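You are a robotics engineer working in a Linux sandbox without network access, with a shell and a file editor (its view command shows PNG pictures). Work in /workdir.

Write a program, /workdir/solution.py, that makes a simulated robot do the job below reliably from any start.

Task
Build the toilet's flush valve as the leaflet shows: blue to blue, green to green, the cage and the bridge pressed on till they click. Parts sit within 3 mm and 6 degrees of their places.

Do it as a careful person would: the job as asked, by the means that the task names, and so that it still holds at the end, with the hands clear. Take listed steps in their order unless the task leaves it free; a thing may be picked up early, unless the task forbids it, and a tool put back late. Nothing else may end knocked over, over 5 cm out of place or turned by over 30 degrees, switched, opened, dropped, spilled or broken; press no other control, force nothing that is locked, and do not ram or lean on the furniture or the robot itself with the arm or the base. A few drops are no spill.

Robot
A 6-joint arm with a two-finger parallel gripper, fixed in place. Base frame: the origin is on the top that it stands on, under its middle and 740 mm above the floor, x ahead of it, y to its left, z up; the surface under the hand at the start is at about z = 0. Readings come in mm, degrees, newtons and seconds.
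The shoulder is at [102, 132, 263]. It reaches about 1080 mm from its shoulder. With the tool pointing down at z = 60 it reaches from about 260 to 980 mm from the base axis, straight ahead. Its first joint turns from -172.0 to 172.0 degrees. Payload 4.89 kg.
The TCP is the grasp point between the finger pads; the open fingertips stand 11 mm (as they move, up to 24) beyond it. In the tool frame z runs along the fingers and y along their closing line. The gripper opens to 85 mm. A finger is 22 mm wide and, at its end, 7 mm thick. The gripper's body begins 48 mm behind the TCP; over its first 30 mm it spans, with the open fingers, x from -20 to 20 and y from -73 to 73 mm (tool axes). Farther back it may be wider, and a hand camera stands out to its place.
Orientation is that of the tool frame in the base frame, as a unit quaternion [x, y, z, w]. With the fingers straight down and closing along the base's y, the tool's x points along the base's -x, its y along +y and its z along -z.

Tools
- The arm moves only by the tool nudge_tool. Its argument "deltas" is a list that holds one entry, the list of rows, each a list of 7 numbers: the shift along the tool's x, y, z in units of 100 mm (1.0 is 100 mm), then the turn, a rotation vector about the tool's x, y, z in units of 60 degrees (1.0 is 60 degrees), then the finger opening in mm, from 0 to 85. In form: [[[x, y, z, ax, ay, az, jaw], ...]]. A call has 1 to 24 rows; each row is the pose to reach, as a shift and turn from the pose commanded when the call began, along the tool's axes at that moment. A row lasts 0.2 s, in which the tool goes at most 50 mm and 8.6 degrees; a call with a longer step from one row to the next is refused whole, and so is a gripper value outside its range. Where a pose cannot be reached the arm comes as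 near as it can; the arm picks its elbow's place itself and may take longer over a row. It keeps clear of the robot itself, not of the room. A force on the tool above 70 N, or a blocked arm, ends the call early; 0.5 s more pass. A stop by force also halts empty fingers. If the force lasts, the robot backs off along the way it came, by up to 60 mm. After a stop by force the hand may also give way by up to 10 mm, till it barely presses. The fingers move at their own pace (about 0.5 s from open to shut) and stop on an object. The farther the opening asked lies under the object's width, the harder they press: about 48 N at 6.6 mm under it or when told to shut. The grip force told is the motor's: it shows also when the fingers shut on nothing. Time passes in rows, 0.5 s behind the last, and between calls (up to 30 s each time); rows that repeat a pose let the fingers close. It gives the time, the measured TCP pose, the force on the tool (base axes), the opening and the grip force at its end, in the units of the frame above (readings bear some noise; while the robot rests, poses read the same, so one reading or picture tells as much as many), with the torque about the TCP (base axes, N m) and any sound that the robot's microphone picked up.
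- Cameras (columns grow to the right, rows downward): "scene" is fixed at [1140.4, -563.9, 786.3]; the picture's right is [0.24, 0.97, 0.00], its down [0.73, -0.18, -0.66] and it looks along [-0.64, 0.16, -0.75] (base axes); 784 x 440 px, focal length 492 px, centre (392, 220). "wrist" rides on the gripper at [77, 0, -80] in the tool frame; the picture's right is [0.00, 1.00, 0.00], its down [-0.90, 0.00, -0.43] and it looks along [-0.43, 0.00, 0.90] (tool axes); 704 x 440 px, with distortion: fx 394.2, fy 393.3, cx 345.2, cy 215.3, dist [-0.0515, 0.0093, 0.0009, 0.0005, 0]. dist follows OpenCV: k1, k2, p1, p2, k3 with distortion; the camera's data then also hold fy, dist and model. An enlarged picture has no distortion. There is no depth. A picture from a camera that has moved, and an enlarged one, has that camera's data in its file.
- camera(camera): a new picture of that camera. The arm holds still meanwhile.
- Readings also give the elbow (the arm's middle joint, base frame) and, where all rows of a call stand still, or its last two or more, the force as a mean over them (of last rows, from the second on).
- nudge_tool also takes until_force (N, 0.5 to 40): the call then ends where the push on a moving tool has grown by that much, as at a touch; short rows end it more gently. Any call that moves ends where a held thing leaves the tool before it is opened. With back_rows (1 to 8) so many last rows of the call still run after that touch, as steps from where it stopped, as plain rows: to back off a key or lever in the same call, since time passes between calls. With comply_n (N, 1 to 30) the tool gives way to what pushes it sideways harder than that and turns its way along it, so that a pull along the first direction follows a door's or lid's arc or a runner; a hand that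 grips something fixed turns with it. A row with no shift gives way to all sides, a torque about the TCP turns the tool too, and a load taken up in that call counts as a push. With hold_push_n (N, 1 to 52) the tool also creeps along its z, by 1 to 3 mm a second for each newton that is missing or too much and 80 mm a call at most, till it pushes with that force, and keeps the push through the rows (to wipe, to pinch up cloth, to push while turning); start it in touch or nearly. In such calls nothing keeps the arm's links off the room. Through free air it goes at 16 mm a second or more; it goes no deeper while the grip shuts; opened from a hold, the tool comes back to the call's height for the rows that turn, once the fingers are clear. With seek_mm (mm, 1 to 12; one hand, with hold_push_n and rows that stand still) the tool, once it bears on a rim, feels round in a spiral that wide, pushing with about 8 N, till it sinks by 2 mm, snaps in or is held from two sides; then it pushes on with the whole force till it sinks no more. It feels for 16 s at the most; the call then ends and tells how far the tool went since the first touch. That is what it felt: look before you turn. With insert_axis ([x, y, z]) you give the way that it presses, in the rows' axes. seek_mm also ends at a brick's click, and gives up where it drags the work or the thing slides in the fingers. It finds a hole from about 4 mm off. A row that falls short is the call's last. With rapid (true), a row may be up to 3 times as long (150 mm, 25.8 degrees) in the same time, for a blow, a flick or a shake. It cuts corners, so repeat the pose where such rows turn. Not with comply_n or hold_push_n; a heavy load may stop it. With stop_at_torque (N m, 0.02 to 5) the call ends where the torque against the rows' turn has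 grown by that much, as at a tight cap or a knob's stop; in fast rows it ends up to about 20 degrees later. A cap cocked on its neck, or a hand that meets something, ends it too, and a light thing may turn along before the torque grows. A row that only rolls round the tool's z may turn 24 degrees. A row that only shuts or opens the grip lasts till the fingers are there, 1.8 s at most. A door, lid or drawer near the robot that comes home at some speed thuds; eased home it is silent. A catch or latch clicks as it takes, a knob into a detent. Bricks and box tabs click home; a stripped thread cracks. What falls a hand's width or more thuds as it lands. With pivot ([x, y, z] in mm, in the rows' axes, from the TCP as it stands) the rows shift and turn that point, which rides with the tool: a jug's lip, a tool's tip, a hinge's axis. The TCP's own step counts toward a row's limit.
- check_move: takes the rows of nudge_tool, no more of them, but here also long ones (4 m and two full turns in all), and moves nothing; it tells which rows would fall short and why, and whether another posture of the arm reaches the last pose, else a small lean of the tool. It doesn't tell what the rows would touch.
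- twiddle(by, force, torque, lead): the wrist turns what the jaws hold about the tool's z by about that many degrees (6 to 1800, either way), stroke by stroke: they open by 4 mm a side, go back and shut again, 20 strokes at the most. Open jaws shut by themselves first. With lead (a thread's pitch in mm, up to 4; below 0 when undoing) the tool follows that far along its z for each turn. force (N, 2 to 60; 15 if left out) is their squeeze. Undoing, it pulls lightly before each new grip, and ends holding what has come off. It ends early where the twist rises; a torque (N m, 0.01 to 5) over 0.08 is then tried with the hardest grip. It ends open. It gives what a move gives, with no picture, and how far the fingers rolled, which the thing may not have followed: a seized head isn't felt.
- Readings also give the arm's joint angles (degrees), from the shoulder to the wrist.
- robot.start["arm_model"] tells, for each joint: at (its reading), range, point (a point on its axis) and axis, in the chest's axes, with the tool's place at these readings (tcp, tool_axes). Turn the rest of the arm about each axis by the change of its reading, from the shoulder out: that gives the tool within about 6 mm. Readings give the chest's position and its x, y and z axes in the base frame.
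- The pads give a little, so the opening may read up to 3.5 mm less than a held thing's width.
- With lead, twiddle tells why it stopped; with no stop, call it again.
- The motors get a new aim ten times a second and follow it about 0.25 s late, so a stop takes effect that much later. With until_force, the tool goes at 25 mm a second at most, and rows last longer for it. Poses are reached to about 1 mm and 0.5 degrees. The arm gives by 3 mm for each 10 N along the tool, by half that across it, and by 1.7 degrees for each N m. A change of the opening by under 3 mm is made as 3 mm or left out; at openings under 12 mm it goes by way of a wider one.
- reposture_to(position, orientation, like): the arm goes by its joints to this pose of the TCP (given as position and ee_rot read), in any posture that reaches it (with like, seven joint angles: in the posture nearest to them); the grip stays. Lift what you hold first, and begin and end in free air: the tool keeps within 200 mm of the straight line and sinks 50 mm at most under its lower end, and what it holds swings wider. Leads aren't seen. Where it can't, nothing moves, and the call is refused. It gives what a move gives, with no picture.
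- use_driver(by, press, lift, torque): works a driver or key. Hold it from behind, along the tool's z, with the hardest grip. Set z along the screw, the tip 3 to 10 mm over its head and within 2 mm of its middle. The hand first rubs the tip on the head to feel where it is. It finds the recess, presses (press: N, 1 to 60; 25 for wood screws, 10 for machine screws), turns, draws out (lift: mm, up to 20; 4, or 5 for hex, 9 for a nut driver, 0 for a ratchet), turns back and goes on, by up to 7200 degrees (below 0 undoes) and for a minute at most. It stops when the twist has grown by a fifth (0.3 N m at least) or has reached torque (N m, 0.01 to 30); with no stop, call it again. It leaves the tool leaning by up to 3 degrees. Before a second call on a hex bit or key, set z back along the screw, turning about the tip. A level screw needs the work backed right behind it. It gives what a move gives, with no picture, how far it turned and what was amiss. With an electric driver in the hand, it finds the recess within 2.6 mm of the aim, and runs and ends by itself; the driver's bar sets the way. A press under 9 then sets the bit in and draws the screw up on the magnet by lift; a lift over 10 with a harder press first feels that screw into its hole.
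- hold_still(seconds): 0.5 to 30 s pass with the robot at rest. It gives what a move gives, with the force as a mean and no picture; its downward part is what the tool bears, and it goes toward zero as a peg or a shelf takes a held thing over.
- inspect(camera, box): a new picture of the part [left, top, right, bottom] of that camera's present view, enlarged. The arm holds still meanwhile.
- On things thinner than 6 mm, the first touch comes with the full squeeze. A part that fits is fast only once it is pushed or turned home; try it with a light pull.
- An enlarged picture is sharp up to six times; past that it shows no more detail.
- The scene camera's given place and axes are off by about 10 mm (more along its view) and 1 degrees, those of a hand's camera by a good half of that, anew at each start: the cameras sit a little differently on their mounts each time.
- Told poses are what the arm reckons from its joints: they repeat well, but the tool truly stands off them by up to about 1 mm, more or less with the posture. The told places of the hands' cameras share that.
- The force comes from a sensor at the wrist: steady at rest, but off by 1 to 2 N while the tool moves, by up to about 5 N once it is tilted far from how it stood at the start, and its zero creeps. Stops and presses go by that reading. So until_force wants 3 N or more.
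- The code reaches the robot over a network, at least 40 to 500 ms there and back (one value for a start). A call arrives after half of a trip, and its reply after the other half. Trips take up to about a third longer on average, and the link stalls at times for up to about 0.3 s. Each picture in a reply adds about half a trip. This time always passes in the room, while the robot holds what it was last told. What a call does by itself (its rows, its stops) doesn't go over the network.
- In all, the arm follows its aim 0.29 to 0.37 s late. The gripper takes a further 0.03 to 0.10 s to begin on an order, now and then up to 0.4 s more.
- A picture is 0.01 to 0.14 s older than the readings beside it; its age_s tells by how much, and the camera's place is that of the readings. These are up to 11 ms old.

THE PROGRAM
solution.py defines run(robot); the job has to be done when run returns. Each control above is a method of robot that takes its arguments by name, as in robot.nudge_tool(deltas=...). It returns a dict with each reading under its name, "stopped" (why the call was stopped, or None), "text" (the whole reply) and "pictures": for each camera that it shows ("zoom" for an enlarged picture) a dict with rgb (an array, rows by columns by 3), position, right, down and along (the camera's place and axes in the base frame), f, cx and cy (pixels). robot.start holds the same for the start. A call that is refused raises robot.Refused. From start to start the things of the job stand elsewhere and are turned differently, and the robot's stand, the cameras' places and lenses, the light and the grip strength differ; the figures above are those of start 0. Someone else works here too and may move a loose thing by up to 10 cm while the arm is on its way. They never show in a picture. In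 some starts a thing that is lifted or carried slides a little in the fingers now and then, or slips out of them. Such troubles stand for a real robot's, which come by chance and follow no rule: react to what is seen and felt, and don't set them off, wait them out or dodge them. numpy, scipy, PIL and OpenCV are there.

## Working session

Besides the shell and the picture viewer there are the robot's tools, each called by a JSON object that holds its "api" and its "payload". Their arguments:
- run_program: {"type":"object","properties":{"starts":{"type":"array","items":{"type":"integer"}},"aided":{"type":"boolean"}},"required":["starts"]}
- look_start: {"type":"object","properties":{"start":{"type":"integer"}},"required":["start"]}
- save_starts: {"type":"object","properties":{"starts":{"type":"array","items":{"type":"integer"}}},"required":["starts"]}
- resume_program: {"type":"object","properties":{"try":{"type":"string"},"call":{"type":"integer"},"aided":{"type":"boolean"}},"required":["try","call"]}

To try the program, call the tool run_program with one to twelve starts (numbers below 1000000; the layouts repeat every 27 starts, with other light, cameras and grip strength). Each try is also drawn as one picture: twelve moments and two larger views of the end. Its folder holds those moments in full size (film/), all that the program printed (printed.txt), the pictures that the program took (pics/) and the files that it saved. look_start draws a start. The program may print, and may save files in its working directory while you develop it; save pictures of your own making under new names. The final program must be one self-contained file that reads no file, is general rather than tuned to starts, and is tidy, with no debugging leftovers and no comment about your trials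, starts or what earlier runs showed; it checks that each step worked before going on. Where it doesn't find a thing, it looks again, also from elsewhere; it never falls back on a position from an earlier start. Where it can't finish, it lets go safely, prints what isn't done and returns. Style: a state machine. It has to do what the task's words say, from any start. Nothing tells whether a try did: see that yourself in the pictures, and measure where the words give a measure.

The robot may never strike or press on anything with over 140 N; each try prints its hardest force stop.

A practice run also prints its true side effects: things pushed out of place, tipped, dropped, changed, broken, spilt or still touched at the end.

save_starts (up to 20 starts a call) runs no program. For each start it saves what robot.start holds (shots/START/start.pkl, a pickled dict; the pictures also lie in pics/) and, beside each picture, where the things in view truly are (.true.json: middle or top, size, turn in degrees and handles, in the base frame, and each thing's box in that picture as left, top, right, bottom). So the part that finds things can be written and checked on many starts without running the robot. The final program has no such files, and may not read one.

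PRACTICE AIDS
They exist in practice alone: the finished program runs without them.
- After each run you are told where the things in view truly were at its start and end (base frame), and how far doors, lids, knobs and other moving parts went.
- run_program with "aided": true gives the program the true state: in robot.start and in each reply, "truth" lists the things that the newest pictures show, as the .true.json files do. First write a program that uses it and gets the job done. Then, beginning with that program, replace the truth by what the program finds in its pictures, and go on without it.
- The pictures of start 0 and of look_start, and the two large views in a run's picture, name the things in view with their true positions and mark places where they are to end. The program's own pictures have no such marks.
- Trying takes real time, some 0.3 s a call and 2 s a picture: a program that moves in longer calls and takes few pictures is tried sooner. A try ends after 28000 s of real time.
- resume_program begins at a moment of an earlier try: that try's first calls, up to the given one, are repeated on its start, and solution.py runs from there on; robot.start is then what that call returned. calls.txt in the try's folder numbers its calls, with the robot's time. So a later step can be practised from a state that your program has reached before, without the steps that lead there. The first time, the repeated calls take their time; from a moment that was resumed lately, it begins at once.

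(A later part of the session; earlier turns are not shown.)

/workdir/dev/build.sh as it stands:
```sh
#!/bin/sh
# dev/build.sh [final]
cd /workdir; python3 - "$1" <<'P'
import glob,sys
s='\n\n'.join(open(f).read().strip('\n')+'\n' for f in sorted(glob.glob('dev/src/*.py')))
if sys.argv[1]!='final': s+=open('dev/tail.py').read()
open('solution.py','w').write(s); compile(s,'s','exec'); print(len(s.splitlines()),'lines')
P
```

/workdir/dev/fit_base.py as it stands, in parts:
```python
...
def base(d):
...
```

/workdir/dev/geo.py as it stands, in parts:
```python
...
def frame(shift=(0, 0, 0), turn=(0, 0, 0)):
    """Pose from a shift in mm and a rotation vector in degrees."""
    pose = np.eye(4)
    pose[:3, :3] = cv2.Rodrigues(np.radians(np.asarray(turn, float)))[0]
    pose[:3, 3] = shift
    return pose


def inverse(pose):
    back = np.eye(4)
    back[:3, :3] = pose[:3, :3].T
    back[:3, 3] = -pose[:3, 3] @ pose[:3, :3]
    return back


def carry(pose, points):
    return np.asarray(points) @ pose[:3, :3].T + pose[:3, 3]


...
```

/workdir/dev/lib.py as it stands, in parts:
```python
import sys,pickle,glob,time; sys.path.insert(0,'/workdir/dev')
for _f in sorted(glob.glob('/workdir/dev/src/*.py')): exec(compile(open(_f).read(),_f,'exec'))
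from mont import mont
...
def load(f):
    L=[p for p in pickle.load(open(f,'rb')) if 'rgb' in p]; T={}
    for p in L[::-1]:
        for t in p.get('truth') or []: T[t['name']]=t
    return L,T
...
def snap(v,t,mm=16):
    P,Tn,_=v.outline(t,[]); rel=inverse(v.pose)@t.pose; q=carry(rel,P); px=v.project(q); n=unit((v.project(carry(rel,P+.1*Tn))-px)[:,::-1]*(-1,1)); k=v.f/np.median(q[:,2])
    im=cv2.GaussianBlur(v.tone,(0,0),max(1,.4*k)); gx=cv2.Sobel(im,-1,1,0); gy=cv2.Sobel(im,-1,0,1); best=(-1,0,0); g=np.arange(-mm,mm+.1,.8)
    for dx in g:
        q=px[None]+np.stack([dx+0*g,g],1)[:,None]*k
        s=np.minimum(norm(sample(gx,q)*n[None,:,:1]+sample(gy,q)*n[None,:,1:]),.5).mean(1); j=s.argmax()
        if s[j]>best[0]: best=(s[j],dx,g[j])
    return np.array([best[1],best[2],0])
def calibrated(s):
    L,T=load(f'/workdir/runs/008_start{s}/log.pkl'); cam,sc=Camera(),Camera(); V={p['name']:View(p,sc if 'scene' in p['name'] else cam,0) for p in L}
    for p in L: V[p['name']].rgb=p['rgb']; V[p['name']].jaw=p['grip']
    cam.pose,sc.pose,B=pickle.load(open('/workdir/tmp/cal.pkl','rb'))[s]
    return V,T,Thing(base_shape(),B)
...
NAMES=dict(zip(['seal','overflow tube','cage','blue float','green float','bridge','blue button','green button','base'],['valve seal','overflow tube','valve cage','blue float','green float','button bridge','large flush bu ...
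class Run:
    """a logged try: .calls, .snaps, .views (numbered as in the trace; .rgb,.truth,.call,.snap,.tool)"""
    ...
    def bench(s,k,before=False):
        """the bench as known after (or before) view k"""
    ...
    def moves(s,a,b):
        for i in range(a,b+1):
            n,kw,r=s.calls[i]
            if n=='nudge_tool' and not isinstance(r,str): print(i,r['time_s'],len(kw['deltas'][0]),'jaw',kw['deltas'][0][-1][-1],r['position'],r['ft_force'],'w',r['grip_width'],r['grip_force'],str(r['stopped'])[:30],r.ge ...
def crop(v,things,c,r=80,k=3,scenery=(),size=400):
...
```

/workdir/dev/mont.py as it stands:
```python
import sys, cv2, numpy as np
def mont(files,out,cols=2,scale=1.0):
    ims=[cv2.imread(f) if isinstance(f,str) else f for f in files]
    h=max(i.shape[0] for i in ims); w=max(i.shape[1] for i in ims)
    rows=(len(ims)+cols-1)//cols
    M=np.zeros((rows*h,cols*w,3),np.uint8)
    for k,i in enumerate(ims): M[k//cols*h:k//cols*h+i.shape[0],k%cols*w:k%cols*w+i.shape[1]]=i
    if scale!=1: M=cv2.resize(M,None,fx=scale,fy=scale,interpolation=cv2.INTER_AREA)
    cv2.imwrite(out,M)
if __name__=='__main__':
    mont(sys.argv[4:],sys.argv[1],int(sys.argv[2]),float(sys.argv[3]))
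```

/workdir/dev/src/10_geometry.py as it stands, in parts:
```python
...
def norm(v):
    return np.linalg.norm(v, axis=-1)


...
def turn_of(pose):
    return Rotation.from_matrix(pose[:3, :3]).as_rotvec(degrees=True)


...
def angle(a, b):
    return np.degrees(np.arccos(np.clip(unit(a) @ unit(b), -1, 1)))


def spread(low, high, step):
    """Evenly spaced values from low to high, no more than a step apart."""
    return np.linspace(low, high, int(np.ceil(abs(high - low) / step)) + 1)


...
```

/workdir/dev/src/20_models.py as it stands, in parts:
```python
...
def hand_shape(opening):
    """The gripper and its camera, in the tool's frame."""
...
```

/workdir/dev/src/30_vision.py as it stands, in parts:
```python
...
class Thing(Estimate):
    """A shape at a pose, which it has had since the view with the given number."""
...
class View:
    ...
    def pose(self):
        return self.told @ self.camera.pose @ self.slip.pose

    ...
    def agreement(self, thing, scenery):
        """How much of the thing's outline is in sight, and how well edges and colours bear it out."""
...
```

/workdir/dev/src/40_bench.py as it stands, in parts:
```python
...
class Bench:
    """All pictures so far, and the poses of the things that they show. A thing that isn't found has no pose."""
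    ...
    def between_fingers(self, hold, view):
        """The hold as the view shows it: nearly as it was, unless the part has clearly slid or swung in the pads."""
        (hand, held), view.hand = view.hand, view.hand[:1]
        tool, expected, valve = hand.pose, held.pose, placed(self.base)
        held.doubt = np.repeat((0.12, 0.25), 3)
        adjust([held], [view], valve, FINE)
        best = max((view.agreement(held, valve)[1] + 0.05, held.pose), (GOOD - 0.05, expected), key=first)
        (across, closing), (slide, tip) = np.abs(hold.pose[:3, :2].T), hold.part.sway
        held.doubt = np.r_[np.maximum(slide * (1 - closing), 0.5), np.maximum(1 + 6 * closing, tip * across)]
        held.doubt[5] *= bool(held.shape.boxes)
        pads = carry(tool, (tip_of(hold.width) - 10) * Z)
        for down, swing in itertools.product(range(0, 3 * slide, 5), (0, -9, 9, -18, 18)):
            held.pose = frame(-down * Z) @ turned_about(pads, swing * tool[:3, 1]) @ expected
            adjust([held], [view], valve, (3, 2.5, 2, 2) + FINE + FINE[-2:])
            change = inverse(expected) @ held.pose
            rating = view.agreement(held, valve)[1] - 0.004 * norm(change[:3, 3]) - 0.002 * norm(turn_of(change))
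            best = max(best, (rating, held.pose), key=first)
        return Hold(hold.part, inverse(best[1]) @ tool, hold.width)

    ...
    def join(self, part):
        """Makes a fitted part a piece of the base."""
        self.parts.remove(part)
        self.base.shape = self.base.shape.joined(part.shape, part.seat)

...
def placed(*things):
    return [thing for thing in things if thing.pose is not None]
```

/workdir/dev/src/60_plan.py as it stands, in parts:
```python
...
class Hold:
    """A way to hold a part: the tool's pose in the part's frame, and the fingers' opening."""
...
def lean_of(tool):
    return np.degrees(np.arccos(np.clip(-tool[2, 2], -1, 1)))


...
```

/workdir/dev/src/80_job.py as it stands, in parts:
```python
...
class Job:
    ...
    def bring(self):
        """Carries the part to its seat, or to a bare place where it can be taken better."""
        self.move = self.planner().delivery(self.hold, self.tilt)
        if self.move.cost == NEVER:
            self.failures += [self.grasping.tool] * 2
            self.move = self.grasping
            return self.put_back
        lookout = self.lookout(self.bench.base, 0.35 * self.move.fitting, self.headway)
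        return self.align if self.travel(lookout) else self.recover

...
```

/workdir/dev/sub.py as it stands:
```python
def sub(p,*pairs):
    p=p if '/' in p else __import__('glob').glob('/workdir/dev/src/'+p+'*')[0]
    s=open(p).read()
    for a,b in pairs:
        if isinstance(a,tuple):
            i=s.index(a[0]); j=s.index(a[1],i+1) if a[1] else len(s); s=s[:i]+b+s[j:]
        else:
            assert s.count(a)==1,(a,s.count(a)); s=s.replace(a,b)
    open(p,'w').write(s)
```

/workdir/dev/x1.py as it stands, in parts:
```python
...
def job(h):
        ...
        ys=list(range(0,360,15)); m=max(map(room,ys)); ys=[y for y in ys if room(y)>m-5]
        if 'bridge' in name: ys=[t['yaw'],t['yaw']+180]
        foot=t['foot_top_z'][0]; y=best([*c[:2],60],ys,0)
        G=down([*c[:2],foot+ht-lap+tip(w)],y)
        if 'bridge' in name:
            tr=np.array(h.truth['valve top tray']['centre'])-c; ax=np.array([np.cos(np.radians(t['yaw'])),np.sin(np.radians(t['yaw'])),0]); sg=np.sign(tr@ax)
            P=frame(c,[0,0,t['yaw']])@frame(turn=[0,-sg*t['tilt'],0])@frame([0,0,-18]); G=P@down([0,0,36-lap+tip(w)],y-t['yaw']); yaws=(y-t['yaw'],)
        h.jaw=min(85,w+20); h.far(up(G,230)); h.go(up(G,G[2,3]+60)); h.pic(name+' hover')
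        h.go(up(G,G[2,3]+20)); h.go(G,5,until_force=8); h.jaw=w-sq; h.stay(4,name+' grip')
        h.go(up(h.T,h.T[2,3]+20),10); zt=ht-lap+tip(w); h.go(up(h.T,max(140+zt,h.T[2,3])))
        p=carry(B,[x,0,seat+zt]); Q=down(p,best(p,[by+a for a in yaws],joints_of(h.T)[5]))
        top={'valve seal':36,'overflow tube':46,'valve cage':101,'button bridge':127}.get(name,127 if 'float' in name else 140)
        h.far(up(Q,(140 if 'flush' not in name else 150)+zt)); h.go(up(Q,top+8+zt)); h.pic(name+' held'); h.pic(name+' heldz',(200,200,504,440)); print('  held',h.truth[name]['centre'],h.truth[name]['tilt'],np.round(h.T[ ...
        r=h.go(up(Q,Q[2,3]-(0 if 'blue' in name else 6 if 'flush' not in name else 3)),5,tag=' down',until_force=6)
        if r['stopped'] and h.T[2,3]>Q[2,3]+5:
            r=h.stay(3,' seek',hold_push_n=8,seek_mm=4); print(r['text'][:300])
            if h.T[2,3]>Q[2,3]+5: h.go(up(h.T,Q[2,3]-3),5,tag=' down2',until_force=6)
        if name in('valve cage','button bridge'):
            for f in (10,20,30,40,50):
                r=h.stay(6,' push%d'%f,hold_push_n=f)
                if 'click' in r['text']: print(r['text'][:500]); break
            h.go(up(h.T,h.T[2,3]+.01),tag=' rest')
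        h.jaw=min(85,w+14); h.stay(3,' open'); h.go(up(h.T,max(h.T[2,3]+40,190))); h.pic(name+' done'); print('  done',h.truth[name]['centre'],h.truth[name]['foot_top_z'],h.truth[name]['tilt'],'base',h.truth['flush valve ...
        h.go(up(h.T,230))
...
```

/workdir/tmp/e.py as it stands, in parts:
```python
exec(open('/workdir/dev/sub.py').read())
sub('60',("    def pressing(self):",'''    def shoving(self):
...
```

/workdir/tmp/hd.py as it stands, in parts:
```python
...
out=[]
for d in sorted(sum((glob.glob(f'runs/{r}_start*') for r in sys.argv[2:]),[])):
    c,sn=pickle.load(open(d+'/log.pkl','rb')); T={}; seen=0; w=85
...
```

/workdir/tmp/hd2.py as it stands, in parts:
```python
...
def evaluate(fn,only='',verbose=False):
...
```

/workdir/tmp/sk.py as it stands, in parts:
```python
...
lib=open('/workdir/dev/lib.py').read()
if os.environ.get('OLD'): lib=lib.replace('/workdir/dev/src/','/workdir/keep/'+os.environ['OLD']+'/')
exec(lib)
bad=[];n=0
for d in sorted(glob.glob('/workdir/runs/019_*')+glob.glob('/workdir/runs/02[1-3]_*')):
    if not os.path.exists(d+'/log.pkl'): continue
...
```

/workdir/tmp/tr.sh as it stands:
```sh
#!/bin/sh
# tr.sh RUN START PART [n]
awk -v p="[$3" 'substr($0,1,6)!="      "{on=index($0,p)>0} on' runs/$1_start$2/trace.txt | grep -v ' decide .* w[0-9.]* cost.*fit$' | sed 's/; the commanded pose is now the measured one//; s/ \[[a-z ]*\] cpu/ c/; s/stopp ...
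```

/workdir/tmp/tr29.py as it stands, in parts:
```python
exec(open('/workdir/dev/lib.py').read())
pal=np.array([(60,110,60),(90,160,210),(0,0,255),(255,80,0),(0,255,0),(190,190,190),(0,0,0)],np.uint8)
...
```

```bash
cd /workdir && cat dev/src/60_plan.py
```

```text
# ---------------------------------------------------------------- planning

PITCHES = (0, 8, 16, 24, 32, 45, 58, 70, 80, 90, 105, 120, 135, 150, 165, 180)
ROCKS = (6, 12)  # how far askew a ring can be taken by its wall
SPINS = [frame(turn=spin * Z) for spin in range(0, 360, 15)]
STEEPEST, PARKING_COST, LET_GO = 75, 45, 8
LOOSE_HEIGHT, SAFE_HEIGHT = 105, 170  # above all loose things, and above the valve
STRIDE, TURN = 44, 6.5  # the most in one row
NEVER = np.inf


class Hold:
    """A way to hold a part: the tool's pose in the part's frame, and the fingers' opening."""

    def __init__(self, part, pose, width, cost=0.0):
        self.part, self.pose, self.width, self.cost = part, pose, width, cost

    @cached_property
    def fits(self):
        """Whether only the pads touch the part."""
        return hand_shape(self.width + 5.5).gap(carry(inverse(self.pose), self.part.shape.skin)) > 1.6


@cache
def holds_of(part):
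    """Holds at all pitches, in groups of the same orientation; long contact near the pads' middle costs least."""
    groups = []
    for grip, pitch in itertools.product(part.grips, {*PITCHES, *np.negative(PITCHES[:-1])}):
        width, low, high, half, turn, offset = grip
        zone = np.array([(x, 0, z) for x in spread(-half, half, 2) for z in spread(low, high, 0.5)])
        axes = FLIP @ frame(turn=pitch * Y)
        x, _, z = carry(inverse(axes), zone).T
        step, holds = max(1.0, (high - low) / 10), []
        shifts = np.arange(-12, 13) * max(3, 1.5 * step)
        for across, tip in itertools.product(x.mean() + shifts, np.arange(z.min() + 3.5, z.max() + 12, step)):
            touch = (np.abs(x - across) < 10) & (z < tip) & (z > tip - 34)
            depths = tip - z[touch]
            contact = np.hypot(np.ptp(x[touch]), np.ptp(depths)) if touch.any() else 0
            if contact >= 2.9 and depths.max() > part.bite - 3:
                cost = 20 * max(0, 1 - contact / min(24, high - low)) + 1.5 * abs(x[touch].mean() - across)
                cost += 3 * max(0, 7 - depths.max()) + 16 * max(0, part.bite - depths.max())
                cost += 0.1 * abs(depths.mean() - 12) + 0.3 * abs(zone[touch, 0].mean())
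                pose = frame(turn=turn * Z) @ axes @ frame((across, offset, tip - tip_of(width)))
                holds.append(Hold(part, pose, width, cost))
        groups.append(sorted(holds, key=lambda hold: hold.cost))
        for rock in ROCKS if offset and not pitch else ():
            side = np.sign(offset)
            turn = turned_about(tip_of(width) * Z - side * width / 2 * Y, side * rock * X)
            groups.append([Hold(part, hold.pose @ turn, width, hold.cost + rock / 2) for hold in holds])
    return groups


class Move:
    """Where the tool goes to take or leave a part, with the hold and the fingers' opening there."""

    def __init__(self, cost=NEVER, tool=None, hold=None, opening=None, goal=None, fitting=False):
        self.cost, self.tool, self.hold, self.opening = cost, tool, hold, opening
        self.goal, self.fitting = goal, fitting  # the pose in which the part is left, and whether that is its seat

    @property
    def short(self):
        """Whether the part is let go above its goal, because the fingers have no room farther down."""
        return (self.tool - self.goal @ self.hold.pose)[2, 3] > 0.5


def cheapest(*moves):
    return min(moves, key=lambda move: move.cost)


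def lean_of(tool):
    return np.degrees(np.arccos(np.clip(-tool[2, 2], -1, 1)))


def lean_cost(tool):
    """Leaning costs, and more with the camera on the lower side."""
    return 0.35 * lean_of(tool) + 15 * max(0, -tool[2, 0])


def turning_cost(a, b):
    return np.abs(a - b) @ (0.03, 0.02, 0.02, 0.03, 0.03, 0.025)


def stance_cost(terrain, joints, opening):
    """The cost of standing so, by the room that the hand's body and the arm have."""
    tool, links = arm_at(joints)
    room = terrain.room(carry(tool, hand_points(opening)[1]))
    room = room and min(room, terrain.room(underside(links[1:])))
    if not room:
        return NEVER
    strain = max(0, 36 - joints[2]) + max(0, joints[2] - 146) + max(0, abs(joints[5]) - 155) + max(0, -100 - joints[0])
    brushing = 2 * max(0, 20 - terrain.shoulder_room(joints[0])) + 60 / (1 + terrain.room(underside(links[:1]))) ** 2
    return 60 / room + 0.6 * strain + brushing


def squared(part, scenery):
    """The part's pose, set exactly level and on the floor if it nearly stands so."""
    up = part.pose[:3, 2] * np.sign(part.pose[2, 2])
    if not part.resting or part.shape.boxes or angle(up, Z) > 3.5:
        return part.pose
    pose = turned_about(part.middle, np.degrees(np.cross(up, Z))) @ part.pose
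    above = carry(pose, part.shape.skin)[:, 2].min() - floor_at(part.middle, scenery)
    return raised(pose, -above) if abs(above) < 1.5 else pose


def forms_of(part, pose):
    """The part's pose, and the poses that look the same; a round part gets its y axis level."""
    poses = [pose] + [pose @ frame(2 * part.shape.middle * Z, 180 * X)] * part.reversible
    if part.shape.boxes:
        return poses
    level = [pose @ frame(turn=np.degrees(np.arctan2(pose[2, 1], pose[2, 0])) * Z) for pose in poses]
    return [pose @ spin for pose in level if pose[2, 2] > -0.5 or not part.reversible for spin in SPINS]


class Planner:
    """Chooses how to take a part and where to bring it."""

    def __init__(self, bench, part, joints, barred=(), parked=0):
        self.bench, self.part, self.joints, self.barred, self.parked = bench, part, joints, barred, parked
        self.others = [thing for thing in bench.scenery if thing is not part]
        self.wide = Surroundings(bench, part)
        self.terrains, self.deliveries = {}, {}

    def near(self, point):
        key = tuple(np.round(point[:2] / 20))
        if key not in self.terrains:
            self.terrains[key] = near_terrain(self.others, point)
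        return self.terrains[key]

    def reach_cost(self, tool, opening, rise):
        """The cost of coming straight down to this pose, and the joints there."""
        joints = posture_for(tool)
        if joints is None or posture_for(raised(tool, rise)) is None:
            return NEVER, None
        ways = [inverse(other) @ tool for other in self.barred]
        barred = any(norm(way[:3, 3]) < 40 and norm(turn_of(way)) < 25 for way in ways)
        return 60 * barred + stance_cost(self.wide, joints, opening), joints

    def leaving(self, hold, goals, lean, drop, rise, fitting):
        """The best way to leave the held part in one of the goal poses."""
        best, opening = Move(), min(85, hold.width + LET_GO)
        options = [(goal, goal @ hold.pose) for goal in goals]
        if not options or lean_of(options[0][1]) > lean:
            return best
        fingers = np.vstack([hand_points(hold.width)[0], hand_points(opening)[0]])
        for goal, tool in options:
            terrain = self.near(goal[:3, 3])
            for short in range(drop + 1):
                room = terrain.room(carry(tool, fingers) + short * Z, -0.3)
                cost = (1 + fitting) * lean_cost(tool) + 2 * short + (30 / room if room else NEVER)
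                if cost < best.cost:
                    extra, joints = self.reach_cost(raised(tool, short), opening, rise)
                    cost += extra + (turning_cost(joints, self.joints) if extra < NEVER else 0)
                    best = cheapest(best, Move(cost, raised(tool, short), hold, opening, goal, fitting))
                    if joints is None or extra < NEVER:
                        break
        return best

    def seats(self):
        seat = self.bench.base.pose @ frame(self.part.seat)
        return [seat] if self.part.shape.boxes else [seat @ spin for spin in SPINS]

    def fitting(self, hold, goals, lean):
        part = self.part
        return self.leaving(hold, goals, lean, part.drop, part.entry - part.seat[2] + 20, True)

    @cached_property
    def berths(self):
        """Groups of poses in which the part can be put down on the bare table: (lying, surcharge, poses)."""
        about, (upright, lying), groups = frame(turn=180 * Z), self.part.rests[:2], []
        for rest in [upright] * self.part.stands + [lying, about @ lying @ about]:
            centred = frame(-carry(rest, self.part.shape.middle) * (1, 1, 0)) @ rest
            goals = [frame(spot) @ spin @ centred for spot in self.free_spots for spin in SPINS[::2]]
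            if rest is upright:
                groups += [(False, 0, goals)]
            else:
                groups += [(True, 0, [goal for goal in goals if self.handy(goal)]), (True, 25, goals)]
        return groups

    def handy(self, goal):
        """Whether the arm can freely take the part again as it lies so, with the hand leaning toward its top."""
        x, y, _ = top = goal[:3, 2]
        tool = frame(carry(goal, self.part.shape.middle) + 15 * Z, 32 * np.cross(Z, top))
        return self.reach_cost(tool @ frame(turn=np.degrees(np.arctan2(y, x)) * Z) @ FLIP, 50, 60)[0] < 6

    @cached_property
    def later_cost(self):
        """What putting the part down costs beyond the usual: an awkward seat, and each time it was put down before."""
        return np.clip(self.pressing().cost - 10, 0, 100) + 20 * self.parked

    @cached_property
    def free_spots(self):
        """Places near the valve where the table is seen to be bare and the arm has its full freedom."""
        disc = np.array([carry(spin, r * X) for spin in SPINS for r in np.linspace(15, self.part.shape.radius + 20, 4)])
        spots, chosen = [], []
        for pan, reach in itertools.product(range(-96, 121, 3), range(380, 780, 25)):
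            spot = carry(frame(SHOULDER * X, pan * Z), reach * X)
            spots.append((norm(spot - self.bench.base.middle) + abs(norm(spot) - 580) + 10 * max(0, -75 - pan), spot))
        for _, spot in sorted(spots, key=first):
            if len(chosen) < 4 and all(norm(spot - other) > 100 for other in chosen):
                if self.wide.room(spot + disc + Z, 0.5) > 8 and self.bench.bare(spot + disc):
                    chosen.append(spot)
        return chosen

    def delivery(self, hold, tilt):
        """The best way on with the part in this hold: to its seat, else to the table to be taken better."""
        if hold not in self.deliveries:
            move = self.fitting(hold, self.seats(), self.part.lean)
            for lying, cost, goals in self.berths if move.cost > PARKING_COST + 15 else ():
                cost += PARKING_COST * (2.5 if lying and tilt < 130 else 1) + self.later_cost
                if move.cost > cost + 15:
                    parking = self.leaving(hold, goals, 91, 2, 70, False)
                    parking.cost += cost
                    move = cheapest(move, parking)
            self.deliveries[hold] = move
        return self.deliveries[hold]

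    def amended(self, move, hold, tilt):
        """The same delivery with the hold and the valve as they are now; another one if that no longer works."""
        if move.fitting:
            seat = min(self.seats(), key=lambda seat: norm(turn_of(inverse(seat) @ move.goal)))
            same = self.fitting(hold, [seat], self.part.lean + 10)
        else:
            same = self.leaving(hold, [move.goal], 100, 6, 70, False)
        return same if same.cost < NEVER else self.delivery(hold, tilt)

    def taking(self, choice=None):
        """The best way to take the part; at need the fingers come askew, and swivel it as they close."""
        pose = squared(self.part, self.others)
        upright = not self.part.shape.boxes and abs(pose[2, 2]) > 0.9
        for swivels in [(0,)] + [(-15, 15), (-30, 30), (-42, 42)] * (not upright):
            turns = [turned_about(self.part.middle, swivel * Z) for swivel in swivels]
            forms = [turn @ form for turn in turns for form in forms_of(self.part, pose)]
            best = self.best_hold(pose, forms, choice or holds_of(self.part))
            if best.cost < NEVER:
                break
        return best

    def best_hold(self, pose, forms, choice):
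        """The best of the holds on these forms of the part's pose, counting in the way to bring it to its place."""
        part, best, tilt = self.part, Move(), angle(self.part.pose[:3, 2], Z)
        without, with_ = self.near(part.middle), near_terrain(self.others + [Thing(part.shape, pose)], part.middle)
        options = []
        for form, holds in itertools.product(forms, choice):
            tool = form @ holds[0].pose
            if lean_of(tool) < STEEPEST and abs(tool[2, 1]) < 0.6:
                later = 0.7 * lean_of(holds[0].pose) if lean_of(holds[0].pose) <= part.lean else PARKING_COST
                options += [(lean_cost(tool) + hold.cost + min(later, PARKING_COST), form, hold) for hold in holds]
        for least, form, hold in sorted(options, key=first):
            if least + 12 > best.cost:
                break
            tool = form @ hold.pose
            if not hold.fits or lean_cost(tool) + hold.cost + self.deliveries.get(hold, Move(0)).cost + 7 > best.cost:
                continue
            joints = posture_for(tool)
            room, opening = self.finger_room(tool, hold.width, without, with_) if joints is not None else (0, 0)
            if not room:
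                continue
            extra = 45 / room + turning_cost(joints, self.joints)
            if least + extra + 7 < best.cost:
                cost = lean_cost(tool) + hold.cost + extra + self.reach_cost(tool, opening, 60)[0]
                if cost < best.cost:
                    best = cheapest(best, Move(cost + self.delivery(hold, tilt).cost, tool, hold, opening))
        return best

    def finger_room(self, tool, width, without, with_):
        """The most room that the fingers can have on their way down and shut, and the opening that gives it."""
        best, swept = (0, 0), NEVER
        for opening in sorted({min(85, width + more) for more in (0, *self.part.plays)}):
            points = carry(tool, hand_points(opening)[0])
            swept = min(swept, without.room(points, self.part.headroom))
            if swept <= best[0]:
                break
            if opening > width:
                best = max(best, (min(swept, with_.room(points, self.part.headroom)), opening), key=first)
        return best

    def shoving(self):
        """The best way to push the part into the open with shut fingers: from the move's tool pose to its goal."""
        part, best, fingers = self.part, Move(), hand_points(0)[0]
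        skin, out = carry(part.pose, part.shape.skin), unit((part.middle - SHOULDER) * (1, 1, 0))
        without, with_ = self.near(part.middle), near_terrain(self.others + [part], part.middle)
        low, high = skin[:, 2].min(), skin[:, 2].max()
        footprint = np.c_[skin[::3, :2], np.full(len(skin[::3]), low + 3)]
        for spin, length, roll, lean in itertools.product(SPINS, (20, 35), SPINS[::6], (0, 20, 40)):
            way, end = spin[:3, 0], part.middle + length * spin[:3, 0]
            axes = frame(turn=lean * np.cross(out, Z)) @ spin @ roll @ FLIP
            cost = lean_cost(axes) + 30 - self.wide.room(footprint + length * way, 0.5)
            cost += 0.2 * abs(norm(end - SHOULDER) - 650) + 0.2 * max(0, 200 - norm(end - self.bench.base.middle))
            if cost > best.cost or norm(end - SHOULDER) > max(900, norm(part.middle - SHOULDER)):
                continue
            if not all(without.room(skin + 3 * Z + step * way, 0.5) for step in (8, 14, 20, length)):
                continue
            tips = carry(axes, fingers)
            tips, (along, beside) = tips - tips[:, 2].min() * Z, ((skin - part.middle) @ spin[:3, :2]).T
            behind = part.middle + (along[np.abs(beside) < 13].min() - 4) * way
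            behind = (behind - tips[tips[:, 2] < 8].mean(0) - np.ptp(tips[tips[:, 2] < 8] @ way) / 2 * way) * (1, 1, 0)
            for z in np.arange(low + 2, high - 3.5, 1.5):
                start, steps = tips + behind + z * Z, range(5, length + 9, 5)
                if with_.room(start, 1) and all(without.room(start + step * way, 1) for step in steps):
                    tool = frame(start[0] - carry(axes, fingers[0])) @ axes
                    goal = frame((length + 4) * way) @ tool
                    cost += z - low + self.reach_cost(tool, 0, 60)[0] + self.reach_cost(goal, 0, 60)[0]
                    best = cheapest(best, Move(cost, tool, goal=goal))
                    break
        return best

    def pressing(self):
        """The best pose of the tool with its fingertips on top of the seated part."""
        part, best = self.part, Move()
        top = self.bench.base.pose @ frame(part.seat + part.height * Z)
        for spin in SPINS:
            tool = top @ spin @ FLIP @ frame(-tip_of(part.press) * Z)
            room = self.near(top[:3, 3]).room(carry(tool, hand_points(part.press)[0]), 1)
            cost, joints = self.reach_cost(tool, part.press, 40)
            if room and cost < NEVER:
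                best = cheapest(best, Move(cost + 30 / room + turning_cost(joints, self.joints), tool))
        return best


def viewpoint(bench, joints, target, distance, slant=5, unlike=(), subject=None):
    """A pose of the tool from which the wrist camera sees the target, if possible turned away from earlier views."""
    terrain, mount, best = Surroundings(bench), CAMERA @ bench.wrist_camera.pose, Move()
    for spin, lean, scale in itertools.product(SPINS, (0, -12, -25, 12, 25), (1, 1.25)):
        tool = spin @ FLIP @ frame(turn=lean * Y)
        camera = tool @ mount
        camera[:3, 3] = target - distance * scale * unit(camera[:3, 2] - 0.1 * camera[:3, 1])
        tool = camera @ inverse(mount)
        posture = posture_for(tool)
        if posture is None or tool[2, 3] < SAFE_HEIGHT - 20:
            continue
        cost = turning_cost(posture, joints) + 0.2 * abs(lean - slant) + 30 * (scale - 1)
        cost += 0.5 * max([0] + [80 - norm(turn_of(inverse(view.told) @ camera)) for view in unlike])
        if cost < best.cost:
            sight = np.linspace(camera[:3, 3], target + 0.55 * (camera[:3, 3] - target), 12)
            cost += stance_cost(terrain, posture, 85) + 200 / (1 + terrain.room(carry(tool, hand_points(85)[0])))
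            cost += 30 * (not terrain.room(sight))
            if subject and cost < best.cost:
                cost += 40 * (1 - bench.foresee(subject, tool, [Thing(hand_shape(subject.press), tool)]))
            best = cheapest(best, Move(cost, tool))
    return best.tool


def ascent(pose, rise, stride=20):
    """Joints on the way straight up; where the arm is too short for that, it draws in."""
    way = [joints_of(pose)]
    for height in spread(0, max(rise, 0), stride)[1:]:
        joints = joints_of(raised(pose, height))
        if joints is None or joints[2] < LOWEST_JOINTS[2] - 2:
            break
        way.append(joints)
    while arm_at(way[-1])[0][2, 3] < pose[2, 3] + rise - 1 and way[-1][1] > 0:
        way.append(way[-1] + (0, -2, 2, 0, 0, 0))
    return way


def swing(start, goal, stride):
    """Joints on the way from one posture to another, about a row apart."""
    fine = np.linspace(start, goal, 61)
    poses = [arm_at(joints)[0] for joints in fine]
    rows = np.cumsum([0] + [length_in_rows(inverse(a) @ b, stride) + 1e-6 for a, b in zip(poses, poses[1:])])
    return [start + (goal - start) * t for t in np.interp(spread(0, rows[-1], 0.95), rows, np.linspace(0, 1, 61))]


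def length_in_rows(way, stride):
    return max(norm(way[:3, 3]) / stride, norm(turn_of(way)) / TURN)


def route(terrain, start, goal, points, heights, stride):
    """Poses from start to goal: up, across and down, at the first height with room for these points of the tool."""
    def clear(joints):
        tool, links = arm_at(joints)
        hand = carry(tool, points)
        high = hand[:, 2].min() > LOOSE_HEIGHT - 10
        return high and terrain.room(hand) > 16 and terrain.room(underside(links[1:])) > 8

    for height in heights:
        up, down = (ascent(end, height - carry(end, points)[:, 2].min()) for end in (start, goal))
        across = swing(up[-1], down[-1], stride)
        if all(map(clear, across)):
            break
    return [arm_at(joints)[0] for joints in up[1:] + across + down[::-1]]
```

```bash
cd /workdir && cat > tmp/slide.py <<'E'
exec(open('/workdir/dev/lib.py').read())
import os
seal=[]
for d in sorted(sum((glob.glob(f'runs/{r}_start*') for r in sys.argv[1:]),[])):
    if not os.path.exists(d+'/log.pkl'): continue
    c,sn=pickle.load(open(d+'/log.pkl','rb'))
    for i,x in enumerate(sn):
        if x['state']!='grasp' or x['hold'] is None: continue
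        name=list(x['parts'])[0]; j=next((y for y in sn[i+1:] if y['state'] in('release','slipped','put_back','stuck')),None)
        if j is None: continue
        k0=x['call']
        while c[k0-1][0]=='nudge_tool' and c[k0-1][2]['grip_force']>2: k0-=1
        prev=None
        for k in range(k0,j['call']):
            n,kw,r=c[k]
            if n!='nudge_tool' or isinstance(r,str) or r['grip_force']<2: continue
            t=[t for t in r.get('truth') or [] if t['name']==NAMES[name]]
            if not t: continue
            tool=frame(r['position'],Rotation.from_quat(r['ee_rot']).as_rotvec(degrees=True)); q=carry(inverse(tool),np.array(t[0]['centre'],float))
            if prev is not None and norm(q-prev[0])>2.4 and 'until_force' not in kw and 'hold_push_n' not in kw:
                print(d[5:],name,k,'shift(tool)',np.round(q-prev[0],1),'lean',round(lean_of(tool)),'tilt',prev[1],t[0]['tilt'],'F',r['grip_force'])
            prev=(q,t[0]['tilt'])
        if name=='seal':
            r=c[k0][2]; seal.append(f"{d[5:].replace('start','')} w{r['grip_width']} F{r['grip_force']} ask{c[k0][1]['deltas'][0][-1][-1]:.1f} z{r['position'][2]} lean{lean_of(x['tool']):.0f} -> {j['state']} w{c[x['call']][2]['grip_width']} F{c[x['call']][2]['grip_force']}")
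print(*seal,sep='\n')
E
python3 tmp/slide.py 016 017 018 019 021 022 023 025
```

```text
016_start4 bridge 128 shift(tool) [-0.5 -0.1  4.8] lean 0 tilt 2 0 F 36.1
018_start9 cage 53 shift(tool) [-2.  -0.6  1.6] lean 58 tilt 63 0 F 28.4
018_start9 blue button 130 shift(tool) [-1.2 -2.3 -0.5] lean 54 tilt 90 47 F 22.8
019_start18 cage 52 shift(tool) [-4.5 -0.6  7.2] lean 56 tilt 90 19 F 31.5
019_start18 bridge 105 shift(tool) [-1.3  0.9  8.8] lean 4 tilt 8 4 F 33.5
019_start37 cage 52 shift(tool) [-3.8 -0.3  0.9] lean 58 tilt 12 3 F 25.1
021_start55 overflow tube 36 shift(tool) [-0.9 -0.7  9.3] lean 0 tilt 0 1 F 29.4
023_start256 overflow tube 51 shift(tool) [-3.  -0.3  1.7] lean 58 tilt 1 0 F 27.6
023_start256 bridge 133 shift(tool) [ 0.8 -0.1  5.2] lean 0 tilt 0 0 F 31.4
025_start26 overflow tube 35 shift(tool) [-0.4 -0.3  3.9] lean 0 tilt 0 0 F 22.6
025_start42 green float 98 shift(tool) [ 0.5  0.1 -5.2] lean 0 tilt 0 0 F 29.6
025_start47 bridge 113 shift(tool) [ 1.6 -0.5  4. ] lean 8 tilt 0 8 F 29.8
025_start47 blue button 132 shift(tool) [-0.2 -0.1  3.4] lean 0 tilt 0 0 F 18.1
025_start48 cage 89 shift(tool) [ 0.1  0.5 18.1] lean 0 tilt 0 0 F 25.5
016_0 w13.6 F30.6 ask8.2 z31.4 lean6 -> release w13.6 F30.4
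016_1 w12.3 F25.7 ask8.2 z34.2 lean0 -> release w12.3 F25.5
016_10 w13.7 F25.0 ask8.2 z32.2 lean6 -> release w13.7 F24.8
016_10 w13.7 F23.9 ask8.2 z62.2 lean11 -> release w13.7 F24.5
016_11 w13.5 F20.8 ask8.2 z31.1 lean0 -> release w13.5 F20.9
016_13 w9.9 F24.8 ask8.2 z31.2 lean32 -> release w9.9 F24.6
016_13 w12.9 F19.1 ask8.2 z27.4 lean0 -> release w12.9 F18.4
016_16 w9.9 F35.2 ask8.2 z31.4 lean32 -> release w9.9 F35.4
016_16 w13.3 F30.8 ask8.2 z26.3 lean0 -> release w13.3 F31.0
016_2 w11.9 F17.2 ask8.2 z31.3 lean0 -> slipped w11.9 F16.6
016_3 w12.4 F24.4 ask8.2 z31.4 lean0 -> release w12.4 F24.6
016_4 w13.7 F26.8 ask8.2 z32.3 lean12 -> release w13.7 F27.1
016_4 w13.9 F26.7 ask8.2 z61.3 lean9 -> release w13.9 F26.7
016_6 w12.8 F13.8 ask8.2 z30.6 lean0 -> release w12.8 F13.2
016_7 w12.8 F34.9 ask8.2 z34.5 lean0 -> slipped w12.8 F33.6
016_8 w12.0 F17.6 ask8.2 z31.2 lean0 -> release w12.0 F16.8
017_18 w13.1 F28.3 ask8.2 z30.5 lean0 -> release w13.1 F27.5
018_5 w13.3 F18.1 ask8.2 z34.4 lean0 -> release w13.3 F17.9
018_9 w12.0 F23.4 ask8.2 z31.3 lean0 -> release w12.0 F23.4
019_12 w12.0 F14.2 ask8.2 z30.7 lean0 -> release w12.0 F14.1
019_14 w13.2 F22.1 ask8.2 z30.5 lean0 -> release w13.2 F22.2
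019_15 w12.7 F28.2 ask8.2 z34.6 lean0 -> release w12.7 F27.6
019_17 w12.2 F20.9 ask8.2 z30.4 lean0 -> release w12.2 F20.8
019_18 w12.8 F25.2 ask8.2 z30.9 lean0 -> release w12.8 F25.4
019_19 w12.3 F25.8 ask8.2 z30.7 lean0 -> release w12.3 F24.7
019_19 w12.3 F25.5 ask8.2 z26.5 lean0 -> release w12.3 F25.3
019_28 w12.3 F18.3 ask8.2 z34.8 lean0 -> release w12.3 F18.2
019_31 w14.0 F28.1 ask8.2 z31.5 lean12 -> release w14.0 F28.4
019_31 w12.5 F19.0 ask8.2 z26.9 lean0 -> release w12.5 F19.0
019_34 w12.1 F19.2 ask8.2 z34.8 lean0 -> release w12.1 F19.1
019_37 w13.6 F24.2 ask8.2 z31.3 lean6 -> release w13.6 F24.4
019_40 w9.6 F24.2 ask8.2 z30.6 lean45 -> release w9.6 F24.6
019_40 w12.8 F23.2 ask8.2 z26.9 lean0 -> release w12.8 F23.5
019_43 w13.2 F18.6 ask8.2 z31.0 lean0 -> release w13.2 F18.6
021_27 w13.1 F27.6 ask8.2 z31.4 lean6 -> release w13.1 F26.8
021_29 w12.0 F24.2 ask8.2 z29.6 lean0 -> release w12.0 F24.3
021_30 w13.2 F34.4 ask8.2 z30.9 lean0 -> release w13.2 F34.3
021_33 w13.2 F23.5 ask8.2 z30.9 lean0 -> release w13.2 F23.6
021_35 w12.8 F27.5 ask8.2 z31.7 lean0 -> release w12.8 F27.4
021_38 w12.1 F24.4 ask8.2 z30.3 lean0 -> release w12.1 F24.8
021_55 w12.4 F22.9 ask8.2 z34.2 lean0 -> release w12.4 F23.4
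021_58 w10.5 F22.6 ask8.2 z32.9 lean24 -> release w10.1 F22.0
021_58 w13.3 F27.2 ask8.2 z26.7 lean0 -> release w13.3 F27.0
021_70 w13.5 F20.3 ask8.2 z31.0 lean0 -> release w13.5 F20.4
022_121 w9.9 F25.9 ask8.2 z31.7 lean32 -> release w9.9 F25.7
022_121 w13.3 F29.2 ask8.2 z26.6 lean0 -> release w13.3 F29.3
022_148 w9.5 F8.4 ask8.2 z30.5 lean45 -> release w9.5 F8.6
022_148 w12.8 F22.7 ask8.2 z27.4 lean6 -> release w12.8 F23.2
023_202 w9.9 F30.3 ask8.2 z31.9 lean32 -> release w9.9 F30.0
023_202 w12.5 F31.3 ask8.2 z26.8 lean0 -> release w12.5 F32.1
023_229 w9.2 F28.2 ask8.2 z30.5 lean45 -> release w9.2 F27.8
023_229 w12.0 F22.3 ask8.2 z26.6 lean0 -> release w12.0 F21.4
023_256 w9.6 F9.4 ask8.2 z29.9 lean45 -> release w9.6 F9.3
023_256 w12.3 F18.3 ask8.2 z27.2 lean0 -> release w12.3 F17.6
023_88 w12.1 F21.4 ask8.2 z33.9 lean0 -> release w12.1 F21.7
025_26 w13.3 F25.5 ask8.2 z30.8 lean0 -> release w13.3 F25.3
025_39 w13.2 F22.1 ask8.2 z30.4 lean0 -> release w13.2 F21.6
025_42 w12.4 F25.5 ask8.2 z34.9 lean0 -> slipped w8.8 F0.0
025_42 w13.2 F26.2 ask8.2 z34.0 lean0 -> release w13.2 F26.5
025_47 w12.9 F18.8 ask8.2 z34.5 lean0 -> slipped w7.6 F0.0
025_47 w12.3 F16.4 ask8.2 z34.5 lean0 -> release w12.3 F16.3
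025_48 w12.4 F18.4 ask8.2 z31.2 lean0 -> slipped w12.4 F18.2
025_48 w12.7 F16.1 ask8.2 z43.4 lean24 -> release w12.7 F22.1
025_49 w12.0 F25.6 ask8.2 z34.6 lean0 -> release w12.0 F25.1
025_50 w12.8 F35.1 ask8.2 z34.8 lean0 -> release w12.8 F34.7
025_51 w12.2 F22.7 ask8.2 z34.4 lean0 -> release w12.2 F21.7
025_52 w12.8 F29.9 ask8.2 z31.8 lean0 -> release w12.8 F29.6
```

```bash
cd /workdir && cat tmp/hd2.py; sh tmp/tr.sh 025 48 "cage" 40
```

```text
exec(open('/workdir/dev/lib.py').read())
import collections
D=pickle.load(open('tmp/hd1.pkl','rb')); B={}
def evaluate(fn,only='',verbose=False):
    rows=collections.defaultdict(list); last={}
    for o in D:
        name=o['name']
        if only not in name: continue
        if name not in B:
            b=Bench()
            for p in list(b.parts):
                if p.name not in o['parts']: b.join(p)
            B[name]=b
        b=B[name]; p=b.parts[0]; b.wrist_camera.pose,b.base.pose=o['cam'],o['base']; b.views=[]
        v=b.add(dict(o['pic'],rgb=cv2.imdecode(o['pic']['rgb'],1)),b.wrist_camera); tool=v.told@inverse(CAMERA); w=min((g.width for g in p.grips),key=lambda g:abs(g-o['w']))
        hold=last[o['run']] if o['nth'] and o['run'] in last else Hold(p,o['before'],w)
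        v.hand=[Thing(hand_shape(round(w)),tool),Thing(p.shape,tool@inverse(hold.pose))]
        hold=fn(b,hold,v,o); last[o['run']]=hold; pose=tool@inverse(hold.pose)
        e=carry(pose,p.shape.middle)-o['t']['centre']; eb=np.r_[o['base'][:2,3]-o['tb']['centre'][:2],0]; e=e-eb
        x=unit(tool[:3,0]*(1,1,0)); y=np.cross(Z,x); a=angle(pose[:3,2],Z); a=min(a,180-a); tt=min(o['t']['tilt'],180-o['t']['tilt'])
        rows[name].append((f"{o['run']}#{o['view']}",np.array([e@x,e@y,e[2],a-tt]),a,tt))
    for n,L in rows.items():
        E=np.array([l[1] for l in L]); print(f'{n:14}',len(L),'mean',E.mean(0),'sd',E.std(0),'rms xy %.2f'%np.sqrt((E[:,:2]**2).sum(1).mean()))
        if verbose: print('   ',*[f"{s}{np.round(e[:3],1).tolist()}t{a:.0f}/{t}" for s,e,a,t in L if norm(e[:2])>1.8 or abs(e[3])>3.5])
logged=lambda b,h,v,o: Hold(h.part,o['after'],h.width)
none=lambda b,h,v,o: h
now=lambda b,h,v,o: b.between_fingers(h,v)
if __name__=='__main__':
    print('logged'); evaluate(logged); print('no look'); evaluate(none,verbose=True)
 214.8 #71 v20 tick_off c0 at [274.4, -535.5, 187.9] w31.6
 214.8 #71 v20 decide c17 at [274.4, -535.5, 187.9] w31.6 cost108 lean10 open79 
 236.0 #73 v21 approach c2 at [396.6, -369.3, 119.4] w79.7 cost108 lean10 open79 
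      track cage share1.00 [-0.1, 0.0, 0.5] mark0.61
 248.0 #76 v21 grasp c0 at [396.7, -368.7, 140.6] w56.7
 248.0 #76 v21 decide c0 at [396.7, -368.7, 140.6] w56.7 cost108 lean10 open79 
 257.0 #78 v21 bring c1 at [83.5, -461.5, 211.4] w56.7 cost89 lean80 open65 
 257.0 #79 v22 align c1 at [83.0, -462.0, 211.3] w56.7 cost36 lean80 open65 
      held [-0.0, 0.0, 0.0] [-0.1, -0.1, 0.0] share0.62 mark0.63
 266.3 #81 v22 insert c0 at [83.9, -461.8, 66.4] w56.7
 270.5 #83 v22 release c0 at [84.1, -461.5, 147.5] w65.7
 270.5 #83 v22 decide c2 at [84.1, -461.5, 147.5] w65.7 cost30 lean0 open79 
 279.6 #86 v23 approach c2 at [83.3, -454.3, 117.4] w79.7 cost21 lean0 open79 
      track cage share1.00 [-0.4, -1.5, -2.0] mark0.51 fresh
 290.2 #89 v23 grasp c0 at [83.3, -455.3, 186.3] w56.7
 290.2 #89 v23 decide c0 at [83.3, -455.3, 186.3] w56.7 cost21 lean0 open79 
 294.9 #90 v23 bring c0 at [260.4, -556.4, 227.3] w56.7 cost10 lean0 open65 fit
 294.9 #91 v24 align c1 at [259.6, -556.5, 227.1] w56.7 cost8 lean0 open65 fit
      held [-0.3, 0.4, -16.6] [0.2, -0.4, -0.0] share1.00 mark0.53
      track base share0.67 [0.1, 0.4, -0.0] mark0.70 fresh
 305.5 #93 v24 insert c0 at [259.9, -557.4, 116.7] w56.7
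 309.7 #96 v25 release c0 at [259.9, -556.9, 162.2] w66.0
      under share0.53 mark0.74
 321.8 #101 v25 press c0 at [260.0, -554.8, 146.3] w34.4
      #98 row 12: the force on the tool changed by as much as was asked; the commanded po | None F[-0.1, 0.6, 2.4]
      #100 None | snap F[-1.2, 6.8, 37.8]
      #101 row 4: the held thing left the tool | None F[0.8, 0.6, -0.1]
 321.8 #101 v25 decide c0 at [260.0, -554.8, 146.3] w34.4 cost7 lean0 openNone 
 324.8 #103 v26 check c2 at [274.0, -535.6, 185.4] w34.4
      track base share0.57 [0.1, -0.5, -0.0] mark0.76 fresh
      off [0.1, -0.0, -1.8] tilt0.6 r0.59 base0.60
```

```bash
cd /workdir && cat > tmp/hd4.py <<'E'
__name__='x'; exec(open('tmp/hd2.py').read())
evaluate(now,verbose=True)
E
cat > tmp/hd5.py <<'E'
exec(open('/workdir/dev/lib.py').read())
R=Run(sys.argv[1]); k=int(sys.argv[2]); v=R.views[k]; b=R.bench(k,True); x=[y for y in R.snaps if y['call']<v.call][-1]; p=b.parts[0]
hold=Hold(p,x['hold'],p.grips[0].width); v.hand=[Thing(hand_shape(round(hold.width)),v.tool),Thing(p.shape,v.tool@inverse(hold.pose))]
t0=time.time(); new=b.between_fingers(hold,v); d=hold.pose@inverse(new.pose); print(d[:3,3],turn_of(d),v.agreement(Thing(p.shape,v.tool@inverse(new.pose)),placed(b.base)),time.time()-t0)
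E
python3 tmp/hd4.py > tmp/hd_old.txt; python3 tmp/hd5.py 025_start42 28; python3 - <<'E'
exec(open('/workdir/dev/sub.py').read())
sub('40',("itertools.product(range(0, 3 * slide, 5), (0, -9, 9, -18, 18))","itertools.product(spread(-slide, 4 * slide, 4), (0, -9, 9, -18, 18))"))
E
grep -n "def spread" -A4 dev/src/10_geometry.py; python3 tmp/hd5.py 025_start42 28; python3 tmp/hd5.py 025_start48 24; python3 tmp/hd4.py > tmp/hd_new.txt; cut -c1-220 tmp/hd_old.txt; echo; cut -c1-220 tmp/hd_new.txt
```

```text
[-5.19  0.48  1.54] [ 0.5  12.47 -0.05] (np.float64(0.9821428571428571), np.float64(0.44137940425580374)) 0.4840247631072998
71:def spread(low, high, step):
72-    """Evenly spaced values from low to high, no more than a step apart."""
73-    return np.linspace(low, high, int(np.ceil(abs(high - low) / step)) + 1)
74-
75-
[-0.15  0.02  6.54] [-0.25 -0.35 -0.  ] (np.float64(0.8695652173913043), np.float64(0.763386304356206)) 0.9123544692993164
[ -0.21   0.44 -18.25] [ 0.21  0.43 -0.  ] (np.float64(1.0), np.float64(0.5766802974271636)) 1.4908497333526611
Traceback (most recent call last):
  File "/workdir/tmp/hd4.py", line 1, in <module>
    __name__='x'; exec(open('tmp/hd2.py').read())
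                  ~~~~^^^^^^^^^^^^^^^^^^^^^^^^^^^
  File "<string>", line 3, in <module>
FileNotFoundError: [Errno 2] No such file or directory: 'tmp/hd1.pkl'
Traceback (most recent call last):
  File "/workdir/tmp/hd4.py", line 1, in <module>
    __name__='x'; exec(open('tmp/hd2.py').read())
                  ~~~~^^^^^^^^^^^^^^^^^^^^^^^^^^^
  File "<string>", line 3, in <module>
FileNotFoundError: [Errno 2] No such file or directory: 'tmp/hd1.pkl'
```

```bash
cd /workdir && cat > tmp/hd6.py <<'E'
# in-hand regression straight from logs: hd6.py k n  (env OLD=srcXXX for old code)
import os
lib=open('/workdir/dev/lib.py').read()
if os.environ.get('OLD'): lib=lib.replace('/workdir/dev/src/','/workdir/keep/'+os.environ['OLD']+'/')
exec(lib)
D=[d for d in sorted(glob.glob('/workdir/runs/019_*')+glob.glob('/workdir/runs/02[1-9]_*')) if os.path.exists(d+'/log.pkl')]
out=[]
for d in D[int(sys.argv[1])::int(sys.argv[2])]:
    R=Run(d)
    for k,v in enumerate(R.views):
        if v.snap['state']!='align' or not v.hand: continue
        x=[y for y in R.snaps if y['call']<v.call][-1]
        if x['hold'] is None: continue
        b=Bench(); b.base.pose=x['base']
        for p in list(b.parts):
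            if p.name not in x['parts']: b.join(p)
        p=b.parts[0]; t=[t for t in R.calls[v.call][2].get('truth') or [] if t['name']==NAMES[p.name]]
        if not t or x['base'] is None: continue
        w=[r for n,_,r in R.calls[:v.call] if n=='nudge_tool' and not isinstance(r,str)][-1]['grip_width']; w=min((g.width for g in p.grips),key=lambda g:abs(g-w))
        hold=Hold(p,x['hold'],w); v.hand=[Thing(hand_shape(round(w)),v.tool),Thing(p.shape,v.tool@inverse(hold.pose))]
        new=b.between_fingers(hold,v); pose=v.tool@inverse(new.pose); e=carry(pose,p.shape.middle)-t[0]['centre']; a=angle(pose[:3,2],Z)
        out.append((d[14:].replace('_start','/'),k,p.name,e,min(a,180-a)-min(t[0]['tilt'],180-t[0]['tilt'])))
    del R
pickle.dump(out,open(f"/workdir/tmp/hd6_{os.environ.get('OLD','new')}.pkl",'wb'))
E
(OLD=src024b timeout 3000 python3 tmp/hd6.py 0 1 > tmp/h0.txt 2>&1 &); timeout 3000 python3 tmp/hd6.py 0 1; cat tmp/h0.txt
```

```text
(no output)
```

```bash
cd /workdir && cat > tmp/hd7.py <<'E'
import pickle,numpy as np,sys
np.set_printoptions(precision=1,suppress=True)
A=pickle.load(open(f'/workdir/tmp/hd6_{sys.argv[1]}.pkl','rb')); B=pickle.load(open('/workdir/tmp/hd6_new.pkl','rb')); n=np.linalg.norm
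for L in (A,B): print(len(L),'rms xy %.2f z %.2f tilt %.2f'%tuple(np.sqrt(np.mean([(n(l[3][:2])**2,l[3][2]**2,l[4]**2) for l in L],0))))
for a,b in zip(A,B):
    if n(a[3]-b[3])>1 or abs(a[4]-b[4])>2 or n(b[3])>4 or abs(b[4])>6: print(*a[:3],a[3],round(a[4]),'->',b[3],round(b[4]))
E
python3 tmp/hd7.py src024b
```

```text
453 rms xy 0.88 z 0.93 tilt 2.18
453 rms xy 0.86 z 0.82 tilt 1.46
019/31 7 seal [0.5 0.7 1.7] -12 -> [ 0.2  1.4 -1.1] -1
019/31 8 seal [0.4 0.9 1. ] -27 -> [0.4 0.9 1. ] -27
019/31 9 seal [ 0.1  0.1 -1.7] -15 -> [ 0.3  0.5 -2.4] -2
019/31 10 seal [ 0.3 -0.4 -2.3] -19 -> [ 0.8  0.  -1.9] -3
019/34 7 seal [-0.8 -0.9  0.9] 0 -> [-0.7 -1.  -0.2] 0
019/40 7 seal [ 0.2 -0.   0.2] 1 -> [-0.2  0.2 -1.7] 1
021/58 7 seal [-0.   0.1  0.3] 5 -> [-0.2 -0.1 -1.5] 2
022/121 7 seal [ 1.  -0.8  0.2] 1 -> [ 1.1 -1.1 -2.1] 2
023/202 7 seal [-0.  -0.6  0.1] 2 -> [ 0.2 -0.  -2.2] 3
023/229 7 seal [ 0.8 -0.1 -0.6] 2 -> [ 0.2 -0.1 -2.8] 3
023/229 9 seal [ 0.3 -0.2 -0.6] 0 -> [ 0.4 -1.5 -1.5] 2
025/42 28 green float [-0.5  2.5 -5.1] 12 -> [-0.2  0.6  0.3] 1
025/42 29 green float [ 0.4  0.9 -5.1] -13 -> [0.5 0.1 0.4] 0
025/42 30 green float [-0.2  1.5 -5.1] -12 -> [-0.1  0.7  0.4] 0
025/42 31 green float [ 0.4 -0.7 -4.4] -6 -> [-0.   0.5 -0.4] 1
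025/42 32 green float [ 0.9 -2.3 -3.5] -3 -> [-0.6  0.5  0.6] 0
025/42 33 green float [ 0.5 -0.7 -0.8] 0 -> [-0.   0.   0.1] 1
025/47 37 blue button [ 0.7 -1.  -1.4] 1 -> [-0.1 -0.7 -0.2] 1
025/48 24 cage [-1.  -0.1 -0.5] 0 -> [-1.4 -0.7 -2.2] 0
```

```bash
cd /workdir && sh dev/build.sh && mkdir -p keep/src026 && cp dev/src/*.py keep/src026/
```

```text
1990 lines
```

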